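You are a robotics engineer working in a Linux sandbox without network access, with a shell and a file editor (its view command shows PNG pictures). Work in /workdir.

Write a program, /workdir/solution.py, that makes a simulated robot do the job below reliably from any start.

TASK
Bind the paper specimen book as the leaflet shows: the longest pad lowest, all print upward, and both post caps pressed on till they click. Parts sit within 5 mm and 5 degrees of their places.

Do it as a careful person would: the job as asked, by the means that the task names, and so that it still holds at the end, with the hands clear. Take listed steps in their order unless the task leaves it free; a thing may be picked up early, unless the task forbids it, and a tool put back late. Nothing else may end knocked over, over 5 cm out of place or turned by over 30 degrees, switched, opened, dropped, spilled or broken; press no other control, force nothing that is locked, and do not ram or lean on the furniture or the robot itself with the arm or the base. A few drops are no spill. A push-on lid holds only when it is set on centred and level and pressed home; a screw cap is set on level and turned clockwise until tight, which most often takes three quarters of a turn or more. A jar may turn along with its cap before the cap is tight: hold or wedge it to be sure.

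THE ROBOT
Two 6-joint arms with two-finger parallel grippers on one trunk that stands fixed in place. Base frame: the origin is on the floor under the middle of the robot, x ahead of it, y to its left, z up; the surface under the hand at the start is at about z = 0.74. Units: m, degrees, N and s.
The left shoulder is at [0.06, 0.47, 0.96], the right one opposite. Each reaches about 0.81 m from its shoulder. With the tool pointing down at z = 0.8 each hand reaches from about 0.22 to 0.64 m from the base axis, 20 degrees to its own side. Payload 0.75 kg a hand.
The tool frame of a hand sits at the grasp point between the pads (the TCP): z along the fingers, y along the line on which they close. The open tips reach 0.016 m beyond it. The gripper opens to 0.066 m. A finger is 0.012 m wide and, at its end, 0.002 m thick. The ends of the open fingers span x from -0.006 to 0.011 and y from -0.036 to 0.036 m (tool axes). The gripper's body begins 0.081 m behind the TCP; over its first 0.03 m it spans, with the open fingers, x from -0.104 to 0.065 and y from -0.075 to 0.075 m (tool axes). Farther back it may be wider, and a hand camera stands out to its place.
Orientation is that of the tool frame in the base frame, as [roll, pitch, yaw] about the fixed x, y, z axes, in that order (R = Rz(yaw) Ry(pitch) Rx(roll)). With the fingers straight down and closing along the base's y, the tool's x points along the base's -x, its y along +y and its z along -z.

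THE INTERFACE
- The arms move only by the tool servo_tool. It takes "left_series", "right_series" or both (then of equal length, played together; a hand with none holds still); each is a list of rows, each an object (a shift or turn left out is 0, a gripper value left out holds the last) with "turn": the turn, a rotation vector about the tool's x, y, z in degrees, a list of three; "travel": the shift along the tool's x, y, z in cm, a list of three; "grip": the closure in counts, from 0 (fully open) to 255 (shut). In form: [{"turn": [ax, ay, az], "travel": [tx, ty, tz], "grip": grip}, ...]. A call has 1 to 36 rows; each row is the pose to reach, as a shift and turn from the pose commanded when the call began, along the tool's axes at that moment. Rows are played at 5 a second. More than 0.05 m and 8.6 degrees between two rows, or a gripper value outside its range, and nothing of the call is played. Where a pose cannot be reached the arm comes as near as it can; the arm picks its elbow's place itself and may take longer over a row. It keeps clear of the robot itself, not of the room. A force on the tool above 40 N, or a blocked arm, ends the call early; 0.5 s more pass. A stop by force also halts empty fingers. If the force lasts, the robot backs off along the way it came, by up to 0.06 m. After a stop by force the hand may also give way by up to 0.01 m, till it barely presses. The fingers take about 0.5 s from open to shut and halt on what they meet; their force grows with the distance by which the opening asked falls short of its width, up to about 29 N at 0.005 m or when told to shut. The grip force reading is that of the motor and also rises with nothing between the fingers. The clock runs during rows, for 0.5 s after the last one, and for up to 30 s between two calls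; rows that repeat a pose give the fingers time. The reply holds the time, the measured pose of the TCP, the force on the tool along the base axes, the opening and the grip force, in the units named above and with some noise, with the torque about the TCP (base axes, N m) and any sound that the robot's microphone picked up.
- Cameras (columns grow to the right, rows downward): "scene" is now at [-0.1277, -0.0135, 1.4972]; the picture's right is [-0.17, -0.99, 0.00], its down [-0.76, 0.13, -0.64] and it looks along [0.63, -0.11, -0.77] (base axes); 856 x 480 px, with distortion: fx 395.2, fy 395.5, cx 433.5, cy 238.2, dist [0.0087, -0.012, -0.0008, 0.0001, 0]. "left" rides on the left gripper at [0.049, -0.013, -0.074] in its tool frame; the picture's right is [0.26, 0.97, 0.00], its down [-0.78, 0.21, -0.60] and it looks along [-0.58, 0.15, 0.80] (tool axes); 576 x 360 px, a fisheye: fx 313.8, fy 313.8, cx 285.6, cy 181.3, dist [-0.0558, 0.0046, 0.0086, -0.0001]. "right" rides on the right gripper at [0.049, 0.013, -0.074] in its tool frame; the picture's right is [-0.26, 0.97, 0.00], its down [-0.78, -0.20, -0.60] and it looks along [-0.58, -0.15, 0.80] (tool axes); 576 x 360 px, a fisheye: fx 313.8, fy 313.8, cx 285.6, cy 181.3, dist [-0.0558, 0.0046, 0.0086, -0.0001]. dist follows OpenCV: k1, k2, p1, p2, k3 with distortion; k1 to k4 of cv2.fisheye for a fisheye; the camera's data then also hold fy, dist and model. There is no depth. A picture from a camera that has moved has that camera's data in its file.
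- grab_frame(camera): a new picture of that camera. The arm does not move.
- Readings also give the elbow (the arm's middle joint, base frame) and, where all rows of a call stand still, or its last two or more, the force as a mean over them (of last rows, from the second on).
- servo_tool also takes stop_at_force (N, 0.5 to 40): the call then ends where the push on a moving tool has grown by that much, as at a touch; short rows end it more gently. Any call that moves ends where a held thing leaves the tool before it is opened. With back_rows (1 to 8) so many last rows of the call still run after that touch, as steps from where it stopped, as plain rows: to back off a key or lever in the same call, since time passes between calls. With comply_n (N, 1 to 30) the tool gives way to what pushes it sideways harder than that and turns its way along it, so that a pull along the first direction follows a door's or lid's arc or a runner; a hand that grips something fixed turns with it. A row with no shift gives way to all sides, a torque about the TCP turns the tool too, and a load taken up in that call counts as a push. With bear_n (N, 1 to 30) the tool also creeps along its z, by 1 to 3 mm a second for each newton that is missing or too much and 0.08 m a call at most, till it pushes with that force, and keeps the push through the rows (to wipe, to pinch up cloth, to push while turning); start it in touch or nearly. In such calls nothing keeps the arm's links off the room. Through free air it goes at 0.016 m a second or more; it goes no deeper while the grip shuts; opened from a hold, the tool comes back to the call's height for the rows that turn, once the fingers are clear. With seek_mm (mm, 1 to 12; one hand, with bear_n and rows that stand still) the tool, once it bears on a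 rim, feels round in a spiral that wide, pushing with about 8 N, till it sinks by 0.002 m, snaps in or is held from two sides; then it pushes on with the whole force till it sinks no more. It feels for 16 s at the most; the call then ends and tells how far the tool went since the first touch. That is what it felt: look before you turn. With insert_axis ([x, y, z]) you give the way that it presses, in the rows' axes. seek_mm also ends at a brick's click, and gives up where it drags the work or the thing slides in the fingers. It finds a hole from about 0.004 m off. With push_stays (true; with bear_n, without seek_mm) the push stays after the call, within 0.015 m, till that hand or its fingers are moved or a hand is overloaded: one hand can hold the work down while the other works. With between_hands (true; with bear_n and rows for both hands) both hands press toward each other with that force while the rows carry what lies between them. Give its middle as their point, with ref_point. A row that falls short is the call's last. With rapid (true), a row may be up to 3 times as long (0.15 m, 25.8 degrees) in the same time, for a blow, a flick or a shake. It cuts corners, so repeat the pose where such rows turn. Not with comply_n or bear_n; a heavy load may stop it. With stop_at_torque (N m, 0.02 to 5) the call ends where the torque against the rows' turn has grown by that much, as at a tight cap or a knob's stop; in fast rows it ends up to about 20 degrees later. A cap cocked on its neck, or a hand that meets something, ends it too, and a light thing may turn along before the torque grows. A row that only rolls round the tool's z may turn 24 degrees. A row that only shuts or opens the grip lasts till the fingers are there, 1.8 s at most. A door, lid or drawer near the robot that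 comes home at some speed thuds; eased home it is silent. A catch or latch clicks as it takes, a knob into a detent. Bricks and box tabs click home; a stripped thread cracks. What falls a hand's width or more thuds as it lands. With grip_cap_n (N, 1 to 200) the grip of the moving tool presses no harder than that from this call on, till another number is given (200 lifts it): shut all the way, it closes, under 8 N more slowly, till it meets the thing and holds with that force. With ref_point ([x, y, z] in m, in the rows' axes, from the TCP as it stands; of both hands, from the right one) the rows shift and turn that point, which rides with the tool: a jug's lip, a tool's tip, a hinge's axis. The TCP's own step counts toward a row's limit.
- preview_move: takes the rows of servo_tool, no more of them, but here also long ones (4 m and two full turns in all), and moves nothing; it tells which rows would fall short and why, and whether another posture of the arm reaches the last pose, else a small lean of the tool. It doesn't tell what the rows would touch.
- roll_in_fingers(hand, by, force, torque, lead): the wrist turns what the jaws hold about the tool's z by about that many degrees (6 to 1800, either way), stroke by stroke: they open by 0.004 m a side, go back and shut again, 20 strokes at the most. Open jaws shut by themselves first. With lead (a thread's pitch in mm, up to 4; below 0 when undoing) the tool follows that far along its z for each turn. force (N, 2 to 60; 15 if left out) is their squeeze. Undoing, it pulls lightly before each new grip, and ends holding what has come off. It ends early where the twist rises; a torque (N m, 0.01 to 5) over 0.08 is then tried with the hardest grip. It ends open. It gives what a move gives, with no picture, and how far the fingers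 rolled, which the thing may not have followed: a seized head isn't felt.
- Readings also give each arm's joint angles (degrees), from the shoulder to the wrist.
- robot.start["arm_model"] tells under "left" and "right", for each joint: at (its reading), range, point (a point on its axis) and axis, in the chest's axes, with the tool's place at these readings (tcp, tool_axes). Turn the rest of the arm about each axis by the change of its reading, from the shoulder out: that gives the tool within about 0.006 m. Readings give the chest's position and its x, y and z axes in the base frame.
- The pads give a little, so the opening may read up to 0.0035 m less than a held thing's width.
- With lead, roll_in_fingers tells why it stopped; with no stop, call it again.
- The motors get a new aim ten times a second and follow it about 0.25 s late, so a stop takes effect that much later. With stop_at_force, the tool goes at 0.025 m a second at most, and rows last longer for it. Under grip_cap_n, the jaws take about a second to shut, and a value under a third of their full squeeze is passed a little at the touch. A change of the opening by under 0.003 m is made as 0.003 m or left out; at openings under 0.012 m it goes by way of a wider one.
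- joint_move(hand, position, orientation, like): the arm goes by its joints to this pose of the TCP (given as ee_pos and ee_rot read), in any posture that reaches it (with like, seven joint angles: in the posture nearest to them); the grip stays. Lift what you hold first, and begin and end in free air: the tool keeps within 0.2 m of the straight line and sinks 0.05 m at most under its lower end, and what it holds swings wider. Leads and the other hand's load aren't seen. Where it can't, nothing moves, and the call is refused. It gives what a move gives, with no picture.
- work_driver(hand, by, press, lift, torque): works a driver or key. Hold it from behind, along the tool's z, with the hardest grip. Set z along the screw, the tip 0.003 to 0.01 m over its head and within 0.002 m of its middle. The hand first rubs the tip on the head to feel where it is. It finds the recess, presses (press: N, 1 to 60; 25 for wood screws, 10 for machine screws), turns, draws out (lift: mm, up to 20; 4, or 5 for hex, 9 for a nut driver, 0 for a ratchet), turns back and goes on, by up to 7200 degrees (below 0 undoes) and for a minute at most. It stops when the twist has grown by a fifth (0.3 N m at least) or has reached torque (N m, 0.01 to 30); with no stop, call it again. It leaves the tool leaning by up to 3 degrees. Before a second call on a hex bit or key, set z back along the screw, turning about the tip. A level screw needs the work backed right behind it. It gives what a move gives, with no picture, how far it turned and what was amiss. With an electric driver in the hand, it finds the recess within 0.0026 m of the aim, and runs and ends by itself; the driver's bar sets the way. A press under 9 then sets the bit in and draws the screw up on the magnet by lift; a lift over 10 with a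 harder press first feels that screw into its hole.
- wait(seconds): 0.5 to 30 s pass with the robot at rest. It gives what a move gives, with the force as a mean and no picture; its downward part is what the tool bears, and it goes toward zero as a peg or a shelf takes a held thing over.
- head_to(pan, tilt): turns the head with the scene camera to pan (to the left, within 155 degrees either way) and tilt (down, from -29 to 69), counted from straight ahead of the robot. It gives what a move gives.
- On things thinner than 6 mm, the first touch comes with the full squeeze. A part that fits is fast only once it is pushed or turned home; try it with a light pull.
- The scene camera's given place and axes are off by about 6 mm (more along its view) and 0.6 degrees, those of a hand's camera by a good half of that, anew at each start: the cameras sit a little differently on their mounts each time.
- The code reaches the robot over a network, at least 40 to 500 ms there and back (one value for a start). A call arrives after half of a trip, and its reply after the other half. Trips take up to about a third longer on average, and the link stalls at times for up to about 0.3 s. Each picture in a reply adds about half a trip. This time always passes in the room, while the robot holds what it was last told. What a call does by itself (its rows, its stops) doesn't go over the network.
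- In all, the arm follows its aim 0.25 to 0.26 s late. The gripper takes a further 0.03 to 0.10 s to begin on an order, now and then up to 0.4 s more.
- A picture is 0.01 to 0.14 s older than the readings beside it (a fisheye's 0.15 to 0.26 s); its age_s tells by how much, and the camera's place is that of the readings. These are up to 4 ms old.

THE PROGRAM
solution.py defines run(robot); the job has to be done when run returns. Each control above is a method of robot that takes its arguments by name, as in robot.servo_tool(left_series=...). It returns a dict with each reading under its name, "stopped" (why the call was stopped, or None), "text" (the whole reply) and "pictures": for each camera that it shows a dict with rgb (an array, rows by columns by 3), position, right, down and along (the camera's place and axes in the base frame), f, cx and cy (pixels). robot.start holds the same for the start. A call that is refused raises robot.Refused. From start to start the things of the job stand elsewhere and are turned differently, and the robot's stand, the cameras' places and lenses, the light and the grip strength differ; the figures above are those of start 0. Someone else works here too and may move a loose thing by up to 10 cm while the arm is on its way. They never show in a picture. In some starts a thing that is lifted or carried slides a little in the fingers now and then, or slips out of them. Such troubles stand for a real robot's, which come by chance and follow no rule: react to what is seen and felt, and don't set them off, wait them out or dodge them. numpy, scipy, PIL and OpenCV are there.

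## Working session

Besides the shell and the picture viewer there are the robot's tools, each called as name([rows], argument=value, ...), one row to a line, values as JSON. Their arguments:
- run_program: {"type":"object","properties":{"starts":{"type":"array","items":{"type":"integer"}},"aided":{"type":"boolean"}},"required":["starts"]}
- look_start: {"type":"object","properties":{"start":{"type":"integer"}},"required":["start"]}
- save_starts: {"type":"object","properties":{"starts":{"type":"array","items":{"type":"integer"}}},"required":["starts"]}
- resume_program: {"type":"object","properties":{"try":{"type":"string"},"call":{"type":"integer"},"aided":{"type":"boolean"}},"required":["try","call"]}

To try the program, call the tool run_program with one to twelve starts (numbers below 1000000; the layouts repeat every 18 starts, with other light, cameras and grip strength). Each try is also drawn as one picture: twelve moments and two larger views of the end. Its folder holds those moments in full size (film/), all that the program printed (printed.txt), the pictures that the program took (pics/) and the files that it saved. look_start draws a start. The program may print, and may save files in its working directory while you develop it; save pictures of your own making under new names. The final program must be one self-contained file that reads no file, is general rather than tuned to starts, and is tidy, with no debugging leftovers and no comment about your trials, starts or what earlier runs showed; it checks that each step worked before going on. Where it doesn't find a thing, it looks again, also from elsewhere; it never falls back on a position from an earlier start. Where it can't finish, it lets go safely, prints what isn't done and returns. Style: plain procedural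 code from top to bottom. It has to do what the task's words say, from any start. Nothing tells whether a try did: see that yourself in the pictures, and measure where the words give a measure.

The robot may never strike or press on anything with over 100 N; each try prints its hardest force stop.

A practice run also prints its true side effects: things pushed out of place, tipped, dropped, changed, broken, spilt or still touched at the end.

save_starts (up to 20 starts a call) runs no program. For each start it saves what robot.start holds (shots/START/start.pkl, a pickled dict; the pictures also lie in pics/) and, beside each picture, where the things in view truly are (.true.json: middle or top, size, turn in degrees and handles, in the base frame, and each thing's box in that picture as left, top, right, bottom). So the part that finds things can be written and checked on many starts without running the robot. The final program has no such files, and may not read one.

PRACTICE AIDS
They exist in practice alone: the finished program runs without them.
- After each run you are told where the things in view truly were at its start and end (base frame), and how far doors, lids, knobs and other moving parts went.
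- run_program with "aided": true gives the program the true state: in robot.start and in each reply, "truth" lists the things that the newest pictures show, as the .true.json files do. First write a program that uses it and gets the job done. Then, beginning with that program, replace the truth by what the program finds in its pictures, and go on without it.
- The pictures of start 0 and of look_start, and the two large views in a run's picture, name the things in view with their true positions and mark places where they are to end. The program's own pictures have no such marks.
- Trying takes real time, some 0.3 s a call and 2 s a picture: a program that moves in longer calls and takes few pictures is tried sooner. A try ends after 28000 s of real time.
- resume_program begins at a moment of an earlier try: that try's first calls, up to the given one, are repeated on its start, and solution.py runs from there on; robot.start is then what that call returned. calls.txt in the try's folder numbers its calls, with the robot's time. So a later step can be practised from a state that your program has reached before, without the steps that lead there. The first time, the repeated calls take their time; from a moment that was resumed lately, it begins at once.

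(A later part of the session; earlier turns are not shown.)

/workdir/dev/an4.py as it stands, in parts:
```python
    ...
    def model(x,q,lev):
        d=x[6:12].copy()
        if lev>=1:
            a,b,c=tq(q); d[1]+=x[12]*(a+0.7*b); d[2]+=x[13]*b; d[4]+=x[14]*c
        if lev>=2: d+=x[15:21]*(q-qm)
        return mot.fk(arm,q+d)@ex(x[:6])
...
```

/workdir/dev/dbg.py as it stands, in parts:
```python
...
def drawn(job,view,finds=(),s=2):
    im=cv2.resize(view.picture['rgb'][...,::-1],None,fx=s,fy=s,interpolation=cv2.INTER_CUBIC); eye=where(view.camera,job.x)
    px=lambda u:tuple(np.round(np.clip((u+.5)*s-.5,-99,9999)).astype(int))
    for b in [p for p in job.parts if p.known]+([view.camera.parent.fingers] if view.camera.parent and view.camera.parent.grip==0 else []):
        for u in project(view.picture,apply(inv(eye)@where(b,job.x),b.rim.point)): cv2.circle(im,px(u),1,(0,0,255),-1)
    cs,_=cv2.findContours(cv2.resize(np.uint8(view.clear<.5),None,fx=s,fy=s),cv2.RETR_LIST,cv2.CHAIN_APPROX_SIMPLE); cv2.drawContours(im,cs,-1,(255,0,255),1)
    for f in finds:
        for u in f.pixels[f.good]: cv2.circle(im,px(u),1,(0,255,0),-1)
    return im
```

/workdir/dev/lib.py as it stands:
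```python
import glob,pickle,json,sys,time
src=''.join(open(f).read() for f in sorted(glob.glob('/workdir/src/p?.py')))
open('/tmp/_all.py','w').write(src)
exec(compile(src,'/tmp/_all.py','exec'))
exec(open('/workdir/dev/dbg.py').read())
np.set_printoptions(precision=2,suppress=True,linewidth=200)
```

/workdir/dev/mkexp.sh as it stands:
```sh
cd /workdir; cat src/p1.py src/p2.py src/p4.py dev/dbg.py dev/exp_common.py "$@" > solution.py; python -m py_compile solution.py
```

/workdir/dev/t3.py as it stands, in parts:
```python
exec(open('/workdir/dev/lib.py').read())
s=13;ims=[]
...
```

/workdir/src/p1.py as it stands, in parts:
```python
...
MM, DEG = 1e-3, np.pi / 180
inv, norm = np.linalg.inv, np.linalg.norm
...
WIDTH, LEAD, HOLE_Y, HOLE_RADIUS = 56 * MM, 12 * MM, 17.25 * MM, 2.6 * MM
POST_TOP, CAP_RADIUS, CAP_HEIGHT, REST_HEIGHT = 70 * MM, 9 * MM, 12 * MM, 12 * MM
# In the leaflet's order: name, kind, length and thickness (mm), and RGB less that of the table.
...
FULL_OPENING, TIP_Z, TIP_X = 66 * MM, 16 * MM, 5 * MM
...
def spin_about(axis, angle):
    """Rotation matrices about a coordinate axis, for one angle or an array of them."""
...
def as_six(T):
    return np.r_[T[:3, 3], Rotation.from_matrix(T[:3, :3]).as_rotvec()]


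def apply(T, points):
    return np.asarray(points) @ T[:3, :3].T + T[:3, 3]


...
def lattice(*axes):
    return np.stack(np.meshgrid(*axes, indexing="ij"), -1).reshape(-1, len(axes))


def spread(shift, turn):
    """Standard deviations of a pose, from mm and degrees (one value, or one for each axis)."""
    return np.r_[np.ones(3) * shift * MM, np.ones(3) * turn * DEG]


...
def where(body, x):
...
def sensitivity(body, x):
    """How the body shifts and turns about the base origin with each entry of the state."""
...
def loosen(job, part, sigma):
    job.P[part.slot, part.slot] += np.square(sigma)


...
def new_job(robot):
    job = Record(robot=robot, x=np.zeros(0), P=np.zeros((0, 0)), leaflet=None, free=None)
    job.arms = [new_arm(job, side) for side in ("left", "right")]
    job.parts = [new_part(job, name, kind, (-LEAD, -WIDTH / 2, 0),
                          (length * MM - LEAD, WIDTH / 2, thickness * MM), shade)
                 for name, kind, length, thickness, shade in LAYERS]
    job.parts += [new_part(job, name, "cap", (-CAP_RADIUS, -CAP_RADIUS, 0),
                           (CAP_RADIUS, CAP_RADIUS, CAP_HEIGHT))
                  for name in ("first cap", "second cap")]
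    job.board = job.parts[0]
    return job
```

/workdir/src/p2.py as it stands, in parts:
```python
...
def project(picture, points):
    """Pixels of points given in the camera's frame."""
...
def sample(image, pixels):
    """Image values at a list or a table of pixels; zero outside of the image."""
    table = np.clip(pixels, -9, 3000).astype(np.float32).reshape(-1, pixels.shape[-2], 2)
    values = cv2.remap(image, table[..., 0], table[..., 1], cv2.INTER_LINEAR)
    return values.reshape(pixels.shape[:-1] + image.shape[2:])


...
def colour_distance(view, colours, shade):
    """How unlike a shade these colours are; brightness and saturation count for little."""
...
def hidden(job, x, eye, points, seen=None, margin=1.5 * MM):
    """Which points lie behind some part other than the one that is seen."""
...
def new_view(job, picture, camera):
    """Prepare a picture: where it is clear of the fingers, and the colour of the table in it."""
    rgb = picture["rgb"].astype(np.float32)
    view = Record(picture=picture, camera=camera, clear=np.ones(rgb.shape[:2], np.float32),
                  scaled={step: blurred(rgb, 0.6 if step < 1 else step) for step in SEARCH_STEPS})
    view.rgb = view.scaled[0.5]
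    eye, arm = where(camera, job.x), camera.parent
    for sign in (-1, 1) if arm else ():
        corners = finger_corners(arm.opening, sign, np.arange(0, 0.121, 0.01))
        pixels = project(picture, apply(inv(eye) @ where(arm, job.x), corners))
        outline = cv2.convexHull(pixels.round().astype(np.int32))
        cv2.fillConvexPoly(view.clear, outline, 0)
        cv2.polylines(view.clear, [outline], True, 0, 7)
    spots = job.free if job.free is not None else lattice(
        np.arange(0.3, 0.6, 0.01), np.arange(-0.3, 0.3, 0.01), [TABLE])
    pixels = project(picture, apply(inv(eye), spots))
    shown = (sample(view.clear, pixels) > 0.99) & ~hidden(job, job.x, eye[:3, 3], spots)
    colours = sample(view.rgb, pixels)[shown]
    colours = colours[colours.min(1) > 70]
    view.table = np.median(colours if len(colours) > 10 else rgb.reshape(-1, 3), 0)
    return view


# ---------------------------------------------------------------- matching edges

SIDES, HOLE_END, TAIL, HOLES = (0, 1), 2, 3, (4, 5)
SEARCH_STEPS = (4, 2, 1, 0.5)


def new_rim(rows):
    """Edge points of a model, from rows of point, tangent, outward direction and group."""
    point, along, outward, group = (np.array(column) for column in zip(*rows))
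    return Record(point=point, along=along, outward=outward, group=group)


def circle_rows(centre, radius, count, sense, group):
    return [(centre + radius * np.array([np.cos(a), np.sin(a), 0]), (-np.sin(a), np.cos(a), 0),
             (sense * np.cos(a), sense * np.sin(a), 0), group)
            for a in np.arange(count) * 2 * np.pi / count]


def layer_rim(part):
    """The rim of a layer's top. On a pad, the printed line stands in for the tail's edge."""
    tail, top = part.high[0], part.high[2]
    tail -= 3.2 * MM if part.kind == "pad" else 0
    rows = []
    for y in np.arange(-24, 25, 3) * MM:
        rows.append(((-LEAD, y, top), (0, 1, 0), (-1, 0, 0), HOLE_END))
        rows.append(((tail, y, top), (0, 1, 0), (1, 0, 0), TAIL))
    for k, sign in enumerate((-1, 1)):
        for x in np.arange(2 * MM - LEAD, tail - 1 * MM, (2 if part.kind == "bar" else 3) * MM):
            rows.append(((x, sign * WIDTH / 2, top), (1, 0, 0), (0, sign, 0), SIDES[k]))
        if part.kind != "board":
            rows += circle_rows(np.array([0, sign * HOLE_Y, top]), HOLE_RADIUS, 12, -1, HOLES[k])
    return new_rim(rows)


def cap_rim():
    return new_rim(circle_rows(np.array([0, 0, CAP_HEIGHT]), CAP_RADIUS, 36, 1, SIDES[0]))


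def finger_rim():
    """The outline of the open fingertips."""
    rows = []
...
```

```bash
cd /workdir; python - <<'E'
s=open('src/p2.py').read()
a=s.index('# ---------------------------------------------------------------- matching edges')
s=s[:a].replace('[outline], True, 0, 7)','[outline], True, 0, 4)')+'''# ---------------------------------------------------------------- matching edges

SIDE, END, HOLE, FOOT, POST = range(5)
SEARCH_STEPS = (4, 2, 1, 0.5)
STEPS_ACROSS = np.arange(-24, 25)


def edge(kind, points, along, outward, radius=0.0, slack=0.0):
    """An edge of a model. With a radius it is one flank of a rod; slack is its inaccuracy."""
    count = len(points)
    return dict(point=np.array(points, float), along=np.ones((count, 3)) * along,
                outward=np.ones((count, 3)) * outward, kind=np.full(count, kind),
                radius=np.full(count, radius), slack=np.full(count, slack))


def ring(kind, centre, radius, count, sense=1, slack=0.0):
    radial = spin_about(2, np.arange(count) * 2 * np.pi / count)[:, :, 0]
    return edge(kind, centre + radius * radial, np.cross((0, 0, 1), radial), sense * radial,
                slack=slack)


def new_rim(edges):
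    rim = Record(**{key: np.concatenate([e[key] for e in edges]) for key in edges[0]})
    rim.group = np.repeat(np.arange(len(edges)), [len(e["kind"]) for e in edges])
    return rim


def layer_rim(part):
    """The edges of a layer. On a pad, the printed line stands in for the tail's top edge."""
    tail, top = part.high[0], part.high[2]
    across = np.arange(-25, 26, 2.5) * MM
    lengthwise = -LEAD + 2 * MM + (tail + LEAD - 4 * MM) * np.linspace(
        0, 1, 12 if part.kind == "bar" else 44) ** (1 if part.kind == "bar" else 1.6)
    printed = 3.2 * MM if part.kind == "pad" else 0.0
    edges = [edge(END, lattice([-LEAD], across, [top]), (0, 1, 0), (-1, 0, 0)),
             edge(FOOT, lattice([-LEAD], across, [0]), (0, 1, 0), (-1, 0, 0), slack=0.2 * MM),
             edge(END, lattice([tail - printed], across, [top]), (0, 1, 0), (1, 0, 0),
                  slack=0.3 * printed),
             edge(FOOT, lattice([tail], across, [0]), (0, 1, 0), (1, 0, 0), slack=0.2 * MM)]
    for sign in (-1, 1):
        y = sign * WIDTH / 2
        edges += [edge(SIDE, lattice(lengthwise, [y], [top]), (1, 0, 0), (0, sign, 0)),
                  edge(FOOT, lattice(lengthwise[::2], [y], [0]), (1, 0, 0), (0, sign, 0),
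                       slack=0.2 * MM)]
        if part.kind == "board":
            axis = lattice([0], [sign * HOLE_Y], np.arange(8, 64, 3) * MM)
            edges += [edge(POST, axis, (0, 0, flank), 0, POST_RADIUS) for flank in (-1, 1)]
        else:
            edges.append(ring(HOLE, np.array([0, sign * HOLE_Y, top]), HOLE_RADIUS, 16, -1))
    return new_rim(edges)


def cap_rim():
    return new_rim([ring(SIDE, np.array([0, 0, CAP_HEIGHT]), CAP_RADIUS, 48, slack=0.2 * MM),
                    ring(FOOT, np.zeros(3), CAP_RADIUS, 48, slack=0.3 * MM)])


def finger_rim():
    """The outline of the open fingertips."""
    edges = []
    for sign in (-1, 1):
        tip = np.array([0, sign * FULL_OPENING / 2, TIP_Z])
        back = np.arange(1.5, 9)[:, None] * MM
        far, near = np.array([-0.17, 0, -1]), np.array([0.25, sign * 0.27, -1])
        edges += [edge(SIDE, tip + (-0.4 * MM, 0, 0) + back * far, far, (0, -sign, 0)),
                  edge(SIDE, tip + (10.3 * MM, 0, 0) + back * near, near, (1, 0, 0)),
                  edge(SIDE, tip + lattice(np.arange(2, 9) * MM, [0], [0]), (1, 0, 0),
                       (0, -sign, 0))]
    return new_rim(edges)


def predict_edges(view, x, body):
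    """Pixels of a body's edge points, the normals there, and the shift along them per motion."""
    eye, T, rim = where(view.camera, x), where(body, x), body.rim
    points, along = apply(T, rim.point), rim.along @ T[:3, :3].T
    flank = np.cross(along, points - eye[:3, 3])
    flank /= norm(flank, axis=1, keepdims=True)
    outward = np.where(rim.radius[:, None] > 0, flank, rim.outward @ T[:3, :3].T)
    points = points + rim.radius[:, None] * outward
    local = apply(inv(eye), points)
    pixels = project(view.picture, local)
    slope = np.stack([project(view.picture, local + 1e-6 * axis) - pixels
                      for axis in eye[:3, :3]], -1) / 1e-6
    tangent = np.einsum("nij,nj->ni", slope, along)
    normal = tangent[:, ::-1] * [1, -1] / (norm(tangent, axis=1, keepdims=True) + 1e-12)
    normal *= np.sign(np.einsum("ni,nij,nj->n", normal, slope, outward))[:, None]
    pull = np.einsum("ni,nij->nj", normal, slope)
    return Record(points=points, pixels=pixels, normal=normal, gain=(pull * outward).sum(1),
                  wall=-pull @ T[:3, 2] * np.ptp(rim.point[rim.kind != POST, 2]),
                  jacobian=np.hstack([pull, np.cross(points, pull)]))


def visible_edges(job, view, x, body, guess):
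    """Which edge points the picture should show."""
    near = guess.pixels[:, None] + np.arange(-3, 4)[:, None] * guess.normal[:, None]
    if body.kind == "fingers":
        return np.ones(len(near), bool)
    kind = body.rim.kind
    return ((sample(view.clear, near) > 0.99).all(1) & (guess.gain * MM > 0.4)
            & ((kind != FOOT) | (guess.wall > 3)) & ((kind != HOLE) | (guess.gain * MM > 1.2))
            & ~hidden(job, x, where(view.camera, x)[:3, 3], guess.points, body))


def rim_colours(job, view, x, part):
    """The colour of a layer's top next to each point of its rim."""
    spots = lattice(np.linspace(part.low[0] + 3 * MM, part.high[0] - 3 * MM, 30),
                    np.linspace(-25 * MM, 25 * MM, 9), [part.high[2]])
    eye, points = where(view.camera, x), apply(where(part, x), spots)
    pixels = project(view.picture, apply(inv(eye), points))
    colours = sample(view.rgb, pixels)
    own = colour_distance(view, colours, part.shade)
    fits = ((own < 24) & (own < colour_distance(view, colours, (0, 0, 0)))
            & (sample(view.clear, pixels) > 0.99) & ~hidden(job, x, eye[:3, 3], points, part))
    if fits.any():
        fits &= norm(colours - np.median(colours[fits], 0), axis=1) < 60
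    weights = (1 + ((part.rim.point[:, None] - spots) ** 2).sum(2) / 0.015 ** 2) ** -3 * fits
    usual = np.minimum(view.table + part.shade, 255)
    return (weights @ colours + 1e-9 * usual) / (weights.sum(1, keepdims=True) + 1e-9)


def edge_evidence(job, view, x, body, guess, step):
    """Across each predicted edge point: how the colour changes, and how like that edge it is."""
    pixels = guess.pixels[:, None] + step * STEPS_ACROSS[:, None] * guess.normal[:, None]
    profile = sample(view.scaled[step], pixels)
    inner, outer = np.roll(profile, 3, 1), np.roll(profile, -3, 1)
    change = norm(np.roll(profile, -1, 1) - np.roll(profile, 1, 1), axis=2)
    if body.kind == "fingers":
        like = np.clip(3 - 4 * inner.max(2) / view.table.max(), 0, 1) * (
            outer.max(2) > inner.max(2))
    elif body.kind == "cap":
        like = np.ones_like(change)
    else:
        top, kind = rim_colours(job, view, x, body)[:, None], body.rim.kind[:, None]
        unlike = norm(inner - top, axis=2)
        like = np.exp(-(unlike / 28) ** 2) * (norm(outer - top, axis=2) > unlike + 3)
        hues = inner / (inner.mean(2, keepdims=True) + 1) - top / top.mean(2, keepdims=True)
        like = np.where(kind == FOOT, 0.7 * np.exp(-(norm(hues, axis=2) / 0.16) ** 2), like)
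        like = np.where(kind == POST, 0.7, like)
    if body.kind != "fingers":
        clear = sample(view.clear, pixels) > 0.99
        like = like * np.roll(clear, 3, 1) * np.roll(clear, -3, 1)
    like[:, np.abs(STEPS_ACROSS) > 20] = 0
    return change, like * change ** 2 / (change ** 2 + 9 ** 2)


def best_motion(rng, jacobian, evidence, doubt, mean):
    """The motion of a body that brings most edge points on to evidence, by guided sampling."""
    evidence = cv2.GaussianBlur(np.float32(evidence), (5, 1), 0.9)
    rows, firmness = np.arange(len(evidence)), inv(doubt)
    scatter = inv(firmness + jacobian.T @ jacobian / len(rows) / 7 ** 2)
    centre = np.zeros(6)
    for _ in range(6):
        tries = centre + rng.standard_normal((500, 6)) @ np.linalg.cholesky(scatter).T
        tries[0] = centre
        columns = np.clip((tries @ jacobian.T).round(), -24, 24).astype(int) + 24
        surprise = np.einsum("ni,ij,nj->n", tries - mean, firmness, tries - mean)
        best = tries[np.argsort(0.4 * surprise - evidence[rows, columns].sum(1))[:30]]
        centre, scatter = best[0], 0.1 * scatter + np.cov(best.T)
    return centre


def fit_body(job, view, body):
    """Fit the belief to a body's edges, coarse to fine, without changing it yet."""
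    x, prior, rim = job.x.copy(), inv(job.P), body.rim
    motion = sensitivity(body, x) - sensitivity(view.camera, x)
    doubt = motion @ job.P @ motion.T + 1e-12 * np.eye(6)
    guess = predict_edges(view, x, body)
    pull = guess.jacobian[visible_edges(job, view, x, body, guess)]
    blur = np.sqrt(np.einsum("ni,ij,nj->n", pull, doubt, pull).mean())
    for step in [s for s in SEARCH_STEPS if s <= 1 or 2.5 * s < blur] + [0.5]:
        asked = visible_edges(job, view, x, body, guess)
        if asked.sum() < 8:
            return None
        change, evidence = edge_evidence(job, view, x, body, guess, step)
        shift = guess.jacobian / step @ best_motion(
            job.rng, guess.jacobian[asked] / step, evidence[asked], doubt, motion @ (job.x - x))
        score = (evidence * (change >= np.roll(change, 1, 1)) * (change >= np.roll(change, -1, 1))
                 * np.exp(-((STEPS_ACROSS - shift[:, None]) / 3) ** 2))
        best, good = np.clip(score.argmax(1), 2, 46), asked & (score.max(1) > 0.08)
        peak = np.take_along_axis(change, best[:, None] + np.arange(-2, 3), 1)
        peak = np.maximum(peak - 0.5 * peak[:, 2:3], 0) + 1e-9
        offset = step * (STEPS_ACROSS[best] + peak @ np.arange(-2, 3) / peak.sum(1))
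        pixels = guess.pixels + offset[:, None] * guess.normal
        merged = (guess.wall > 0) & (guess.wall < 4) & (rim.kind <= END) & (body.kind != "fingers")
        sigma = 0.6 * step + rim.slack * guess.gain + 0.4 * merged + 0.3 * (rim.kind == POST)
        trust = good / (1 + np.bincount(rim.group, good)[rim.group] / 5) / sigma ** 2
        stray = offset - step * shift
        for _ in range(3):
            error = ((pixels - guess.pixels) * guess.normal).sum(1)
            weighted = guess.jacobian.T * trust / (1 + (stray / (3 * sigma)) ** 2) ** 2
            information = prior + motion.T @ (weighted @ guess.jacobian) @ motion
            x = x + np.linalg.solve(information, prior @ (job.x - x) + motion.T @ weighted @ error)
            guess = predict_edges(view, x, body)
            stray = ((pixels - guess.pixels) * guess.normal).sum(1)
    return Record(body=body, x=x, information=information, asked=asked, pixels=pixels,
                  stray=stray, good=good & (np.abs(stray) < 0.7 + 1.5 * sigma))


def support(fit, *kinds):
    """The share of these edges' points that were found; nan if too few are in view."""
    asked = fit.asked & np.isin(fit.body.rim.kind, kinds)
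    return fit.good[asked].mean() if asked.sum() >= 8 else np.nan


def match_body(job, view, body):
    """Update the belief from a body's edges. Returns the fit, or None if they aren't there."""
    if edges_in_view(job, view, body) < 12:
        return None
    fit = fit_body(job, view, body)
    if fit is None or not support(fit, SIDE, END, POST) > 0.5 or support(fit, SIDE) < 0.5:
        return None
    if support(fit, END) < 0.3 and not support(fit, HOLE, POST) > 0.5:
        return None
    job.x, job.P = fit.x, inv(fit.information)
    job.P = (job.P + job.P.T) / 2
    return fit


def edges_in_view(job, view, body):
    return visible_edges(job, view, job.x, body, predict_edges(view, job.x, body)).sum()


'''
open('src/p2.py','w').write(s)
s=open('src/p1.py').read()
s=s.replace('POST_TOP, CAP_RADIUS, CAP_HEIGHT, REST_HEIGHT = 70 * MM, 9 * MM, 12 * MM, 12 * MM','POST_TOP, POST_RADIUS = 70 * MM, 2.25 * MM\nCAP_RADIUS, CAP_HEIGHT, REST_HEIGHT = 9 * MM, 12 * MM, 12 * MM').replace('leaflet=None, free=None)','leaflet=None, free=None,\n                 rng=np.random.default_rng(0))')
open('src/p1.py','w').write(s)
s=open('dev/dbg.py').read()
s=s.replace("for u in project(view.picture,apply(inv(eye)@where(b,job.x),b.rim.point)):","g=predict_edges(view,job.x,b)\n        for u in g.pixels[visible_edges(job,view,job.x,b,g)]:")
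open('dev/dbg.py','w').write(s)
E
cat > dev/rp.py <<'E'
exec(open('/workdir/dev/lib.py').read())
_c={}
def load(run,n):
    if run not in _c: _c[run]=pickle.load(open(f'/workdir/runs/{run}/rec.pkl','rb'))
    e=pickle.loads(_c[run][n-1]); job=e['job']; arm=job.arms[e['arm']=='right']; job.rng=np.random.default_rng(0)
    for p in job.parts: p.rim=cap_rim() if p.kind=='cap' else layer_rim(p)
    arm.fingers.rim=finger_rim()
    return job,arm,new_view(job,e['picture'],arm.camera),e
def tile(ims,c):
    ims=ims+[ims[0]*0]*(-len(ims)%c); cv2.imwrite('/workdir/v.png',np.vstack([np.hstack(ims[i:i+c]) for i in range(0,len(ims),c)]))
def report(job,view,f):
    g=predict_edges(view,job.x,f.body); k=f.body.rim.kind
    return ' '.join(f"{n}:{support(f,i):.2f}({np.mean((f.stray/g.gain)[f.good&(k==i)])*1000:+.2f})" for i,n in enumerate('SEHFP') if support(f,i)>0)
E
cat > /tmp/a.py <<'E'
exec(open('/workdir/dev/rp.py').read())
ims=[]
for run,n,ks in (('010_start18',7,(6,0)),('010_start18',8,(6,0)),('010_start18',9,(6,0)),('007_start0',8,(1,0)),('007_start0',20,(6,1,0)),('010_start18',48,(9,)),('010_start18',50,(9,)),('010_start18',53,(9,)),('010_start18',44,(8,0))):
    job,arm,view,e=load(run,n); fs=[]; t=time.time()
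    for k in ks:
        p=job.parts[k]; loosen(job,p,spread([3,.5,2],[.5,6,.5]) if p is arm.held else spread([2,2,0],[0,0,2])); T0=where(p,job.x); f=match_body(job,view,p)
        print(run[:3],n,p.name,f and report(job,view,f),as_six(inv(T0)@where(p,job.x))/spread(1,1),round(time.time()-t,2)); fs+=[f] if f else []
    ims.append(drawn(job,view,fs,2)[0:400,270:900])
tile(ims,3)
E
python /tmp/a.py
```

```text
010 7 white pad S:0.96(-0.01) E:1.00(+0.02) H:0.59(-0.17) F:1.00(-0.27) [-0.04 -0.07 -0.25  0.04 -0.11 -0.04] 0.05
010 7 back board S:0.93(-0.00) P:1.00(+0.24) [-2.09 -0.77 -0.01  0.01  0.    0.99] 0.11
010 8 white pad S:0.96(-0.00) E:1.00(-0.00) H:0.56(-0.15) F:1.00(-0.24) [ 0.01 -0.   -0.15 -0.04 -0.1  -0.03] 0.05
010 8 back board S:0.88(+0.03) E:1.00(-0.17) P:1.00(+0.26) [ 0.61 -0.1   0.03  0.01 -0.02  0.68] 0.1
010 9 white pad S:0.94(+0.03) E:0.57(-0.23) H:0.44(-0.06) F:1.00(+0.17) [ 1.65  0.06  1.33  0.73 10.25 -0.77] 0.05
010 9 back board S:0.81(+0.04) E:0.50(-0.04) P:0.99(+0.26) [-0.09 -0.78  0.    0.01 -0.   -0.09] 0.1
007 8 green pad S:1.00(-0.04) E:1.00(+0.71) H:0.47(+0.08) F:0.30(-0.55) [-0.55 -0.06 -0.28  0.17 -0.23  0.02] 0.06
007 8 back board S:0.77(+0.08) P:0.92(+0.20) [-1.22  0.11  0.02 -0.03 -0.    0.98] 0.11
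007 20 white pad S:0.98(+0.01) E:0.57(+0.07) H:0.47(-0.04) F:0.81(-0.38) [-0.32  0.   -0.28 -0.39 -0.33 -0.04] 0.06
007 20 green pad S:0.85(+0.07) H:0.50(-0.10) [-0.68  0.43  0.08 -0.03 -0.   -0.22] 0.09
007 20 back board P:0.97(+0.06) [ 1.56  1.1   0.01 -0.01 -0.02 -3.96] 0.14
010 48 first cap S:0.94(-0.21) [-0.28  3.13 -0.01 -0.   -0.    0.  ] 0.02
010 50 first cap S:0.92(-0.05) F:1.00(-0.40) [-1.08  2.94 -0.06 -0.   -0.01  0.  ] 0.03
010 53 first cap S:0.94(-0.05) F:1.00(-0.05) [ 1.34 -0.23 -5.   -0.2  -2.77 -0.01] 0.03
010 44 spine bar E:0.95(-0.01) H:0.53(-0.14) F:0.95(+0.02) [ 0.85  0.23 -2.8   0.26 11.78  0.24] 0.04
010 44 back board S:0.68(+0.30) E:1.00(-0.33) P:0.57(-0.07) [-8.92 -2.5  -0.06 -0.02  0.11 -0.82] 0.08
```

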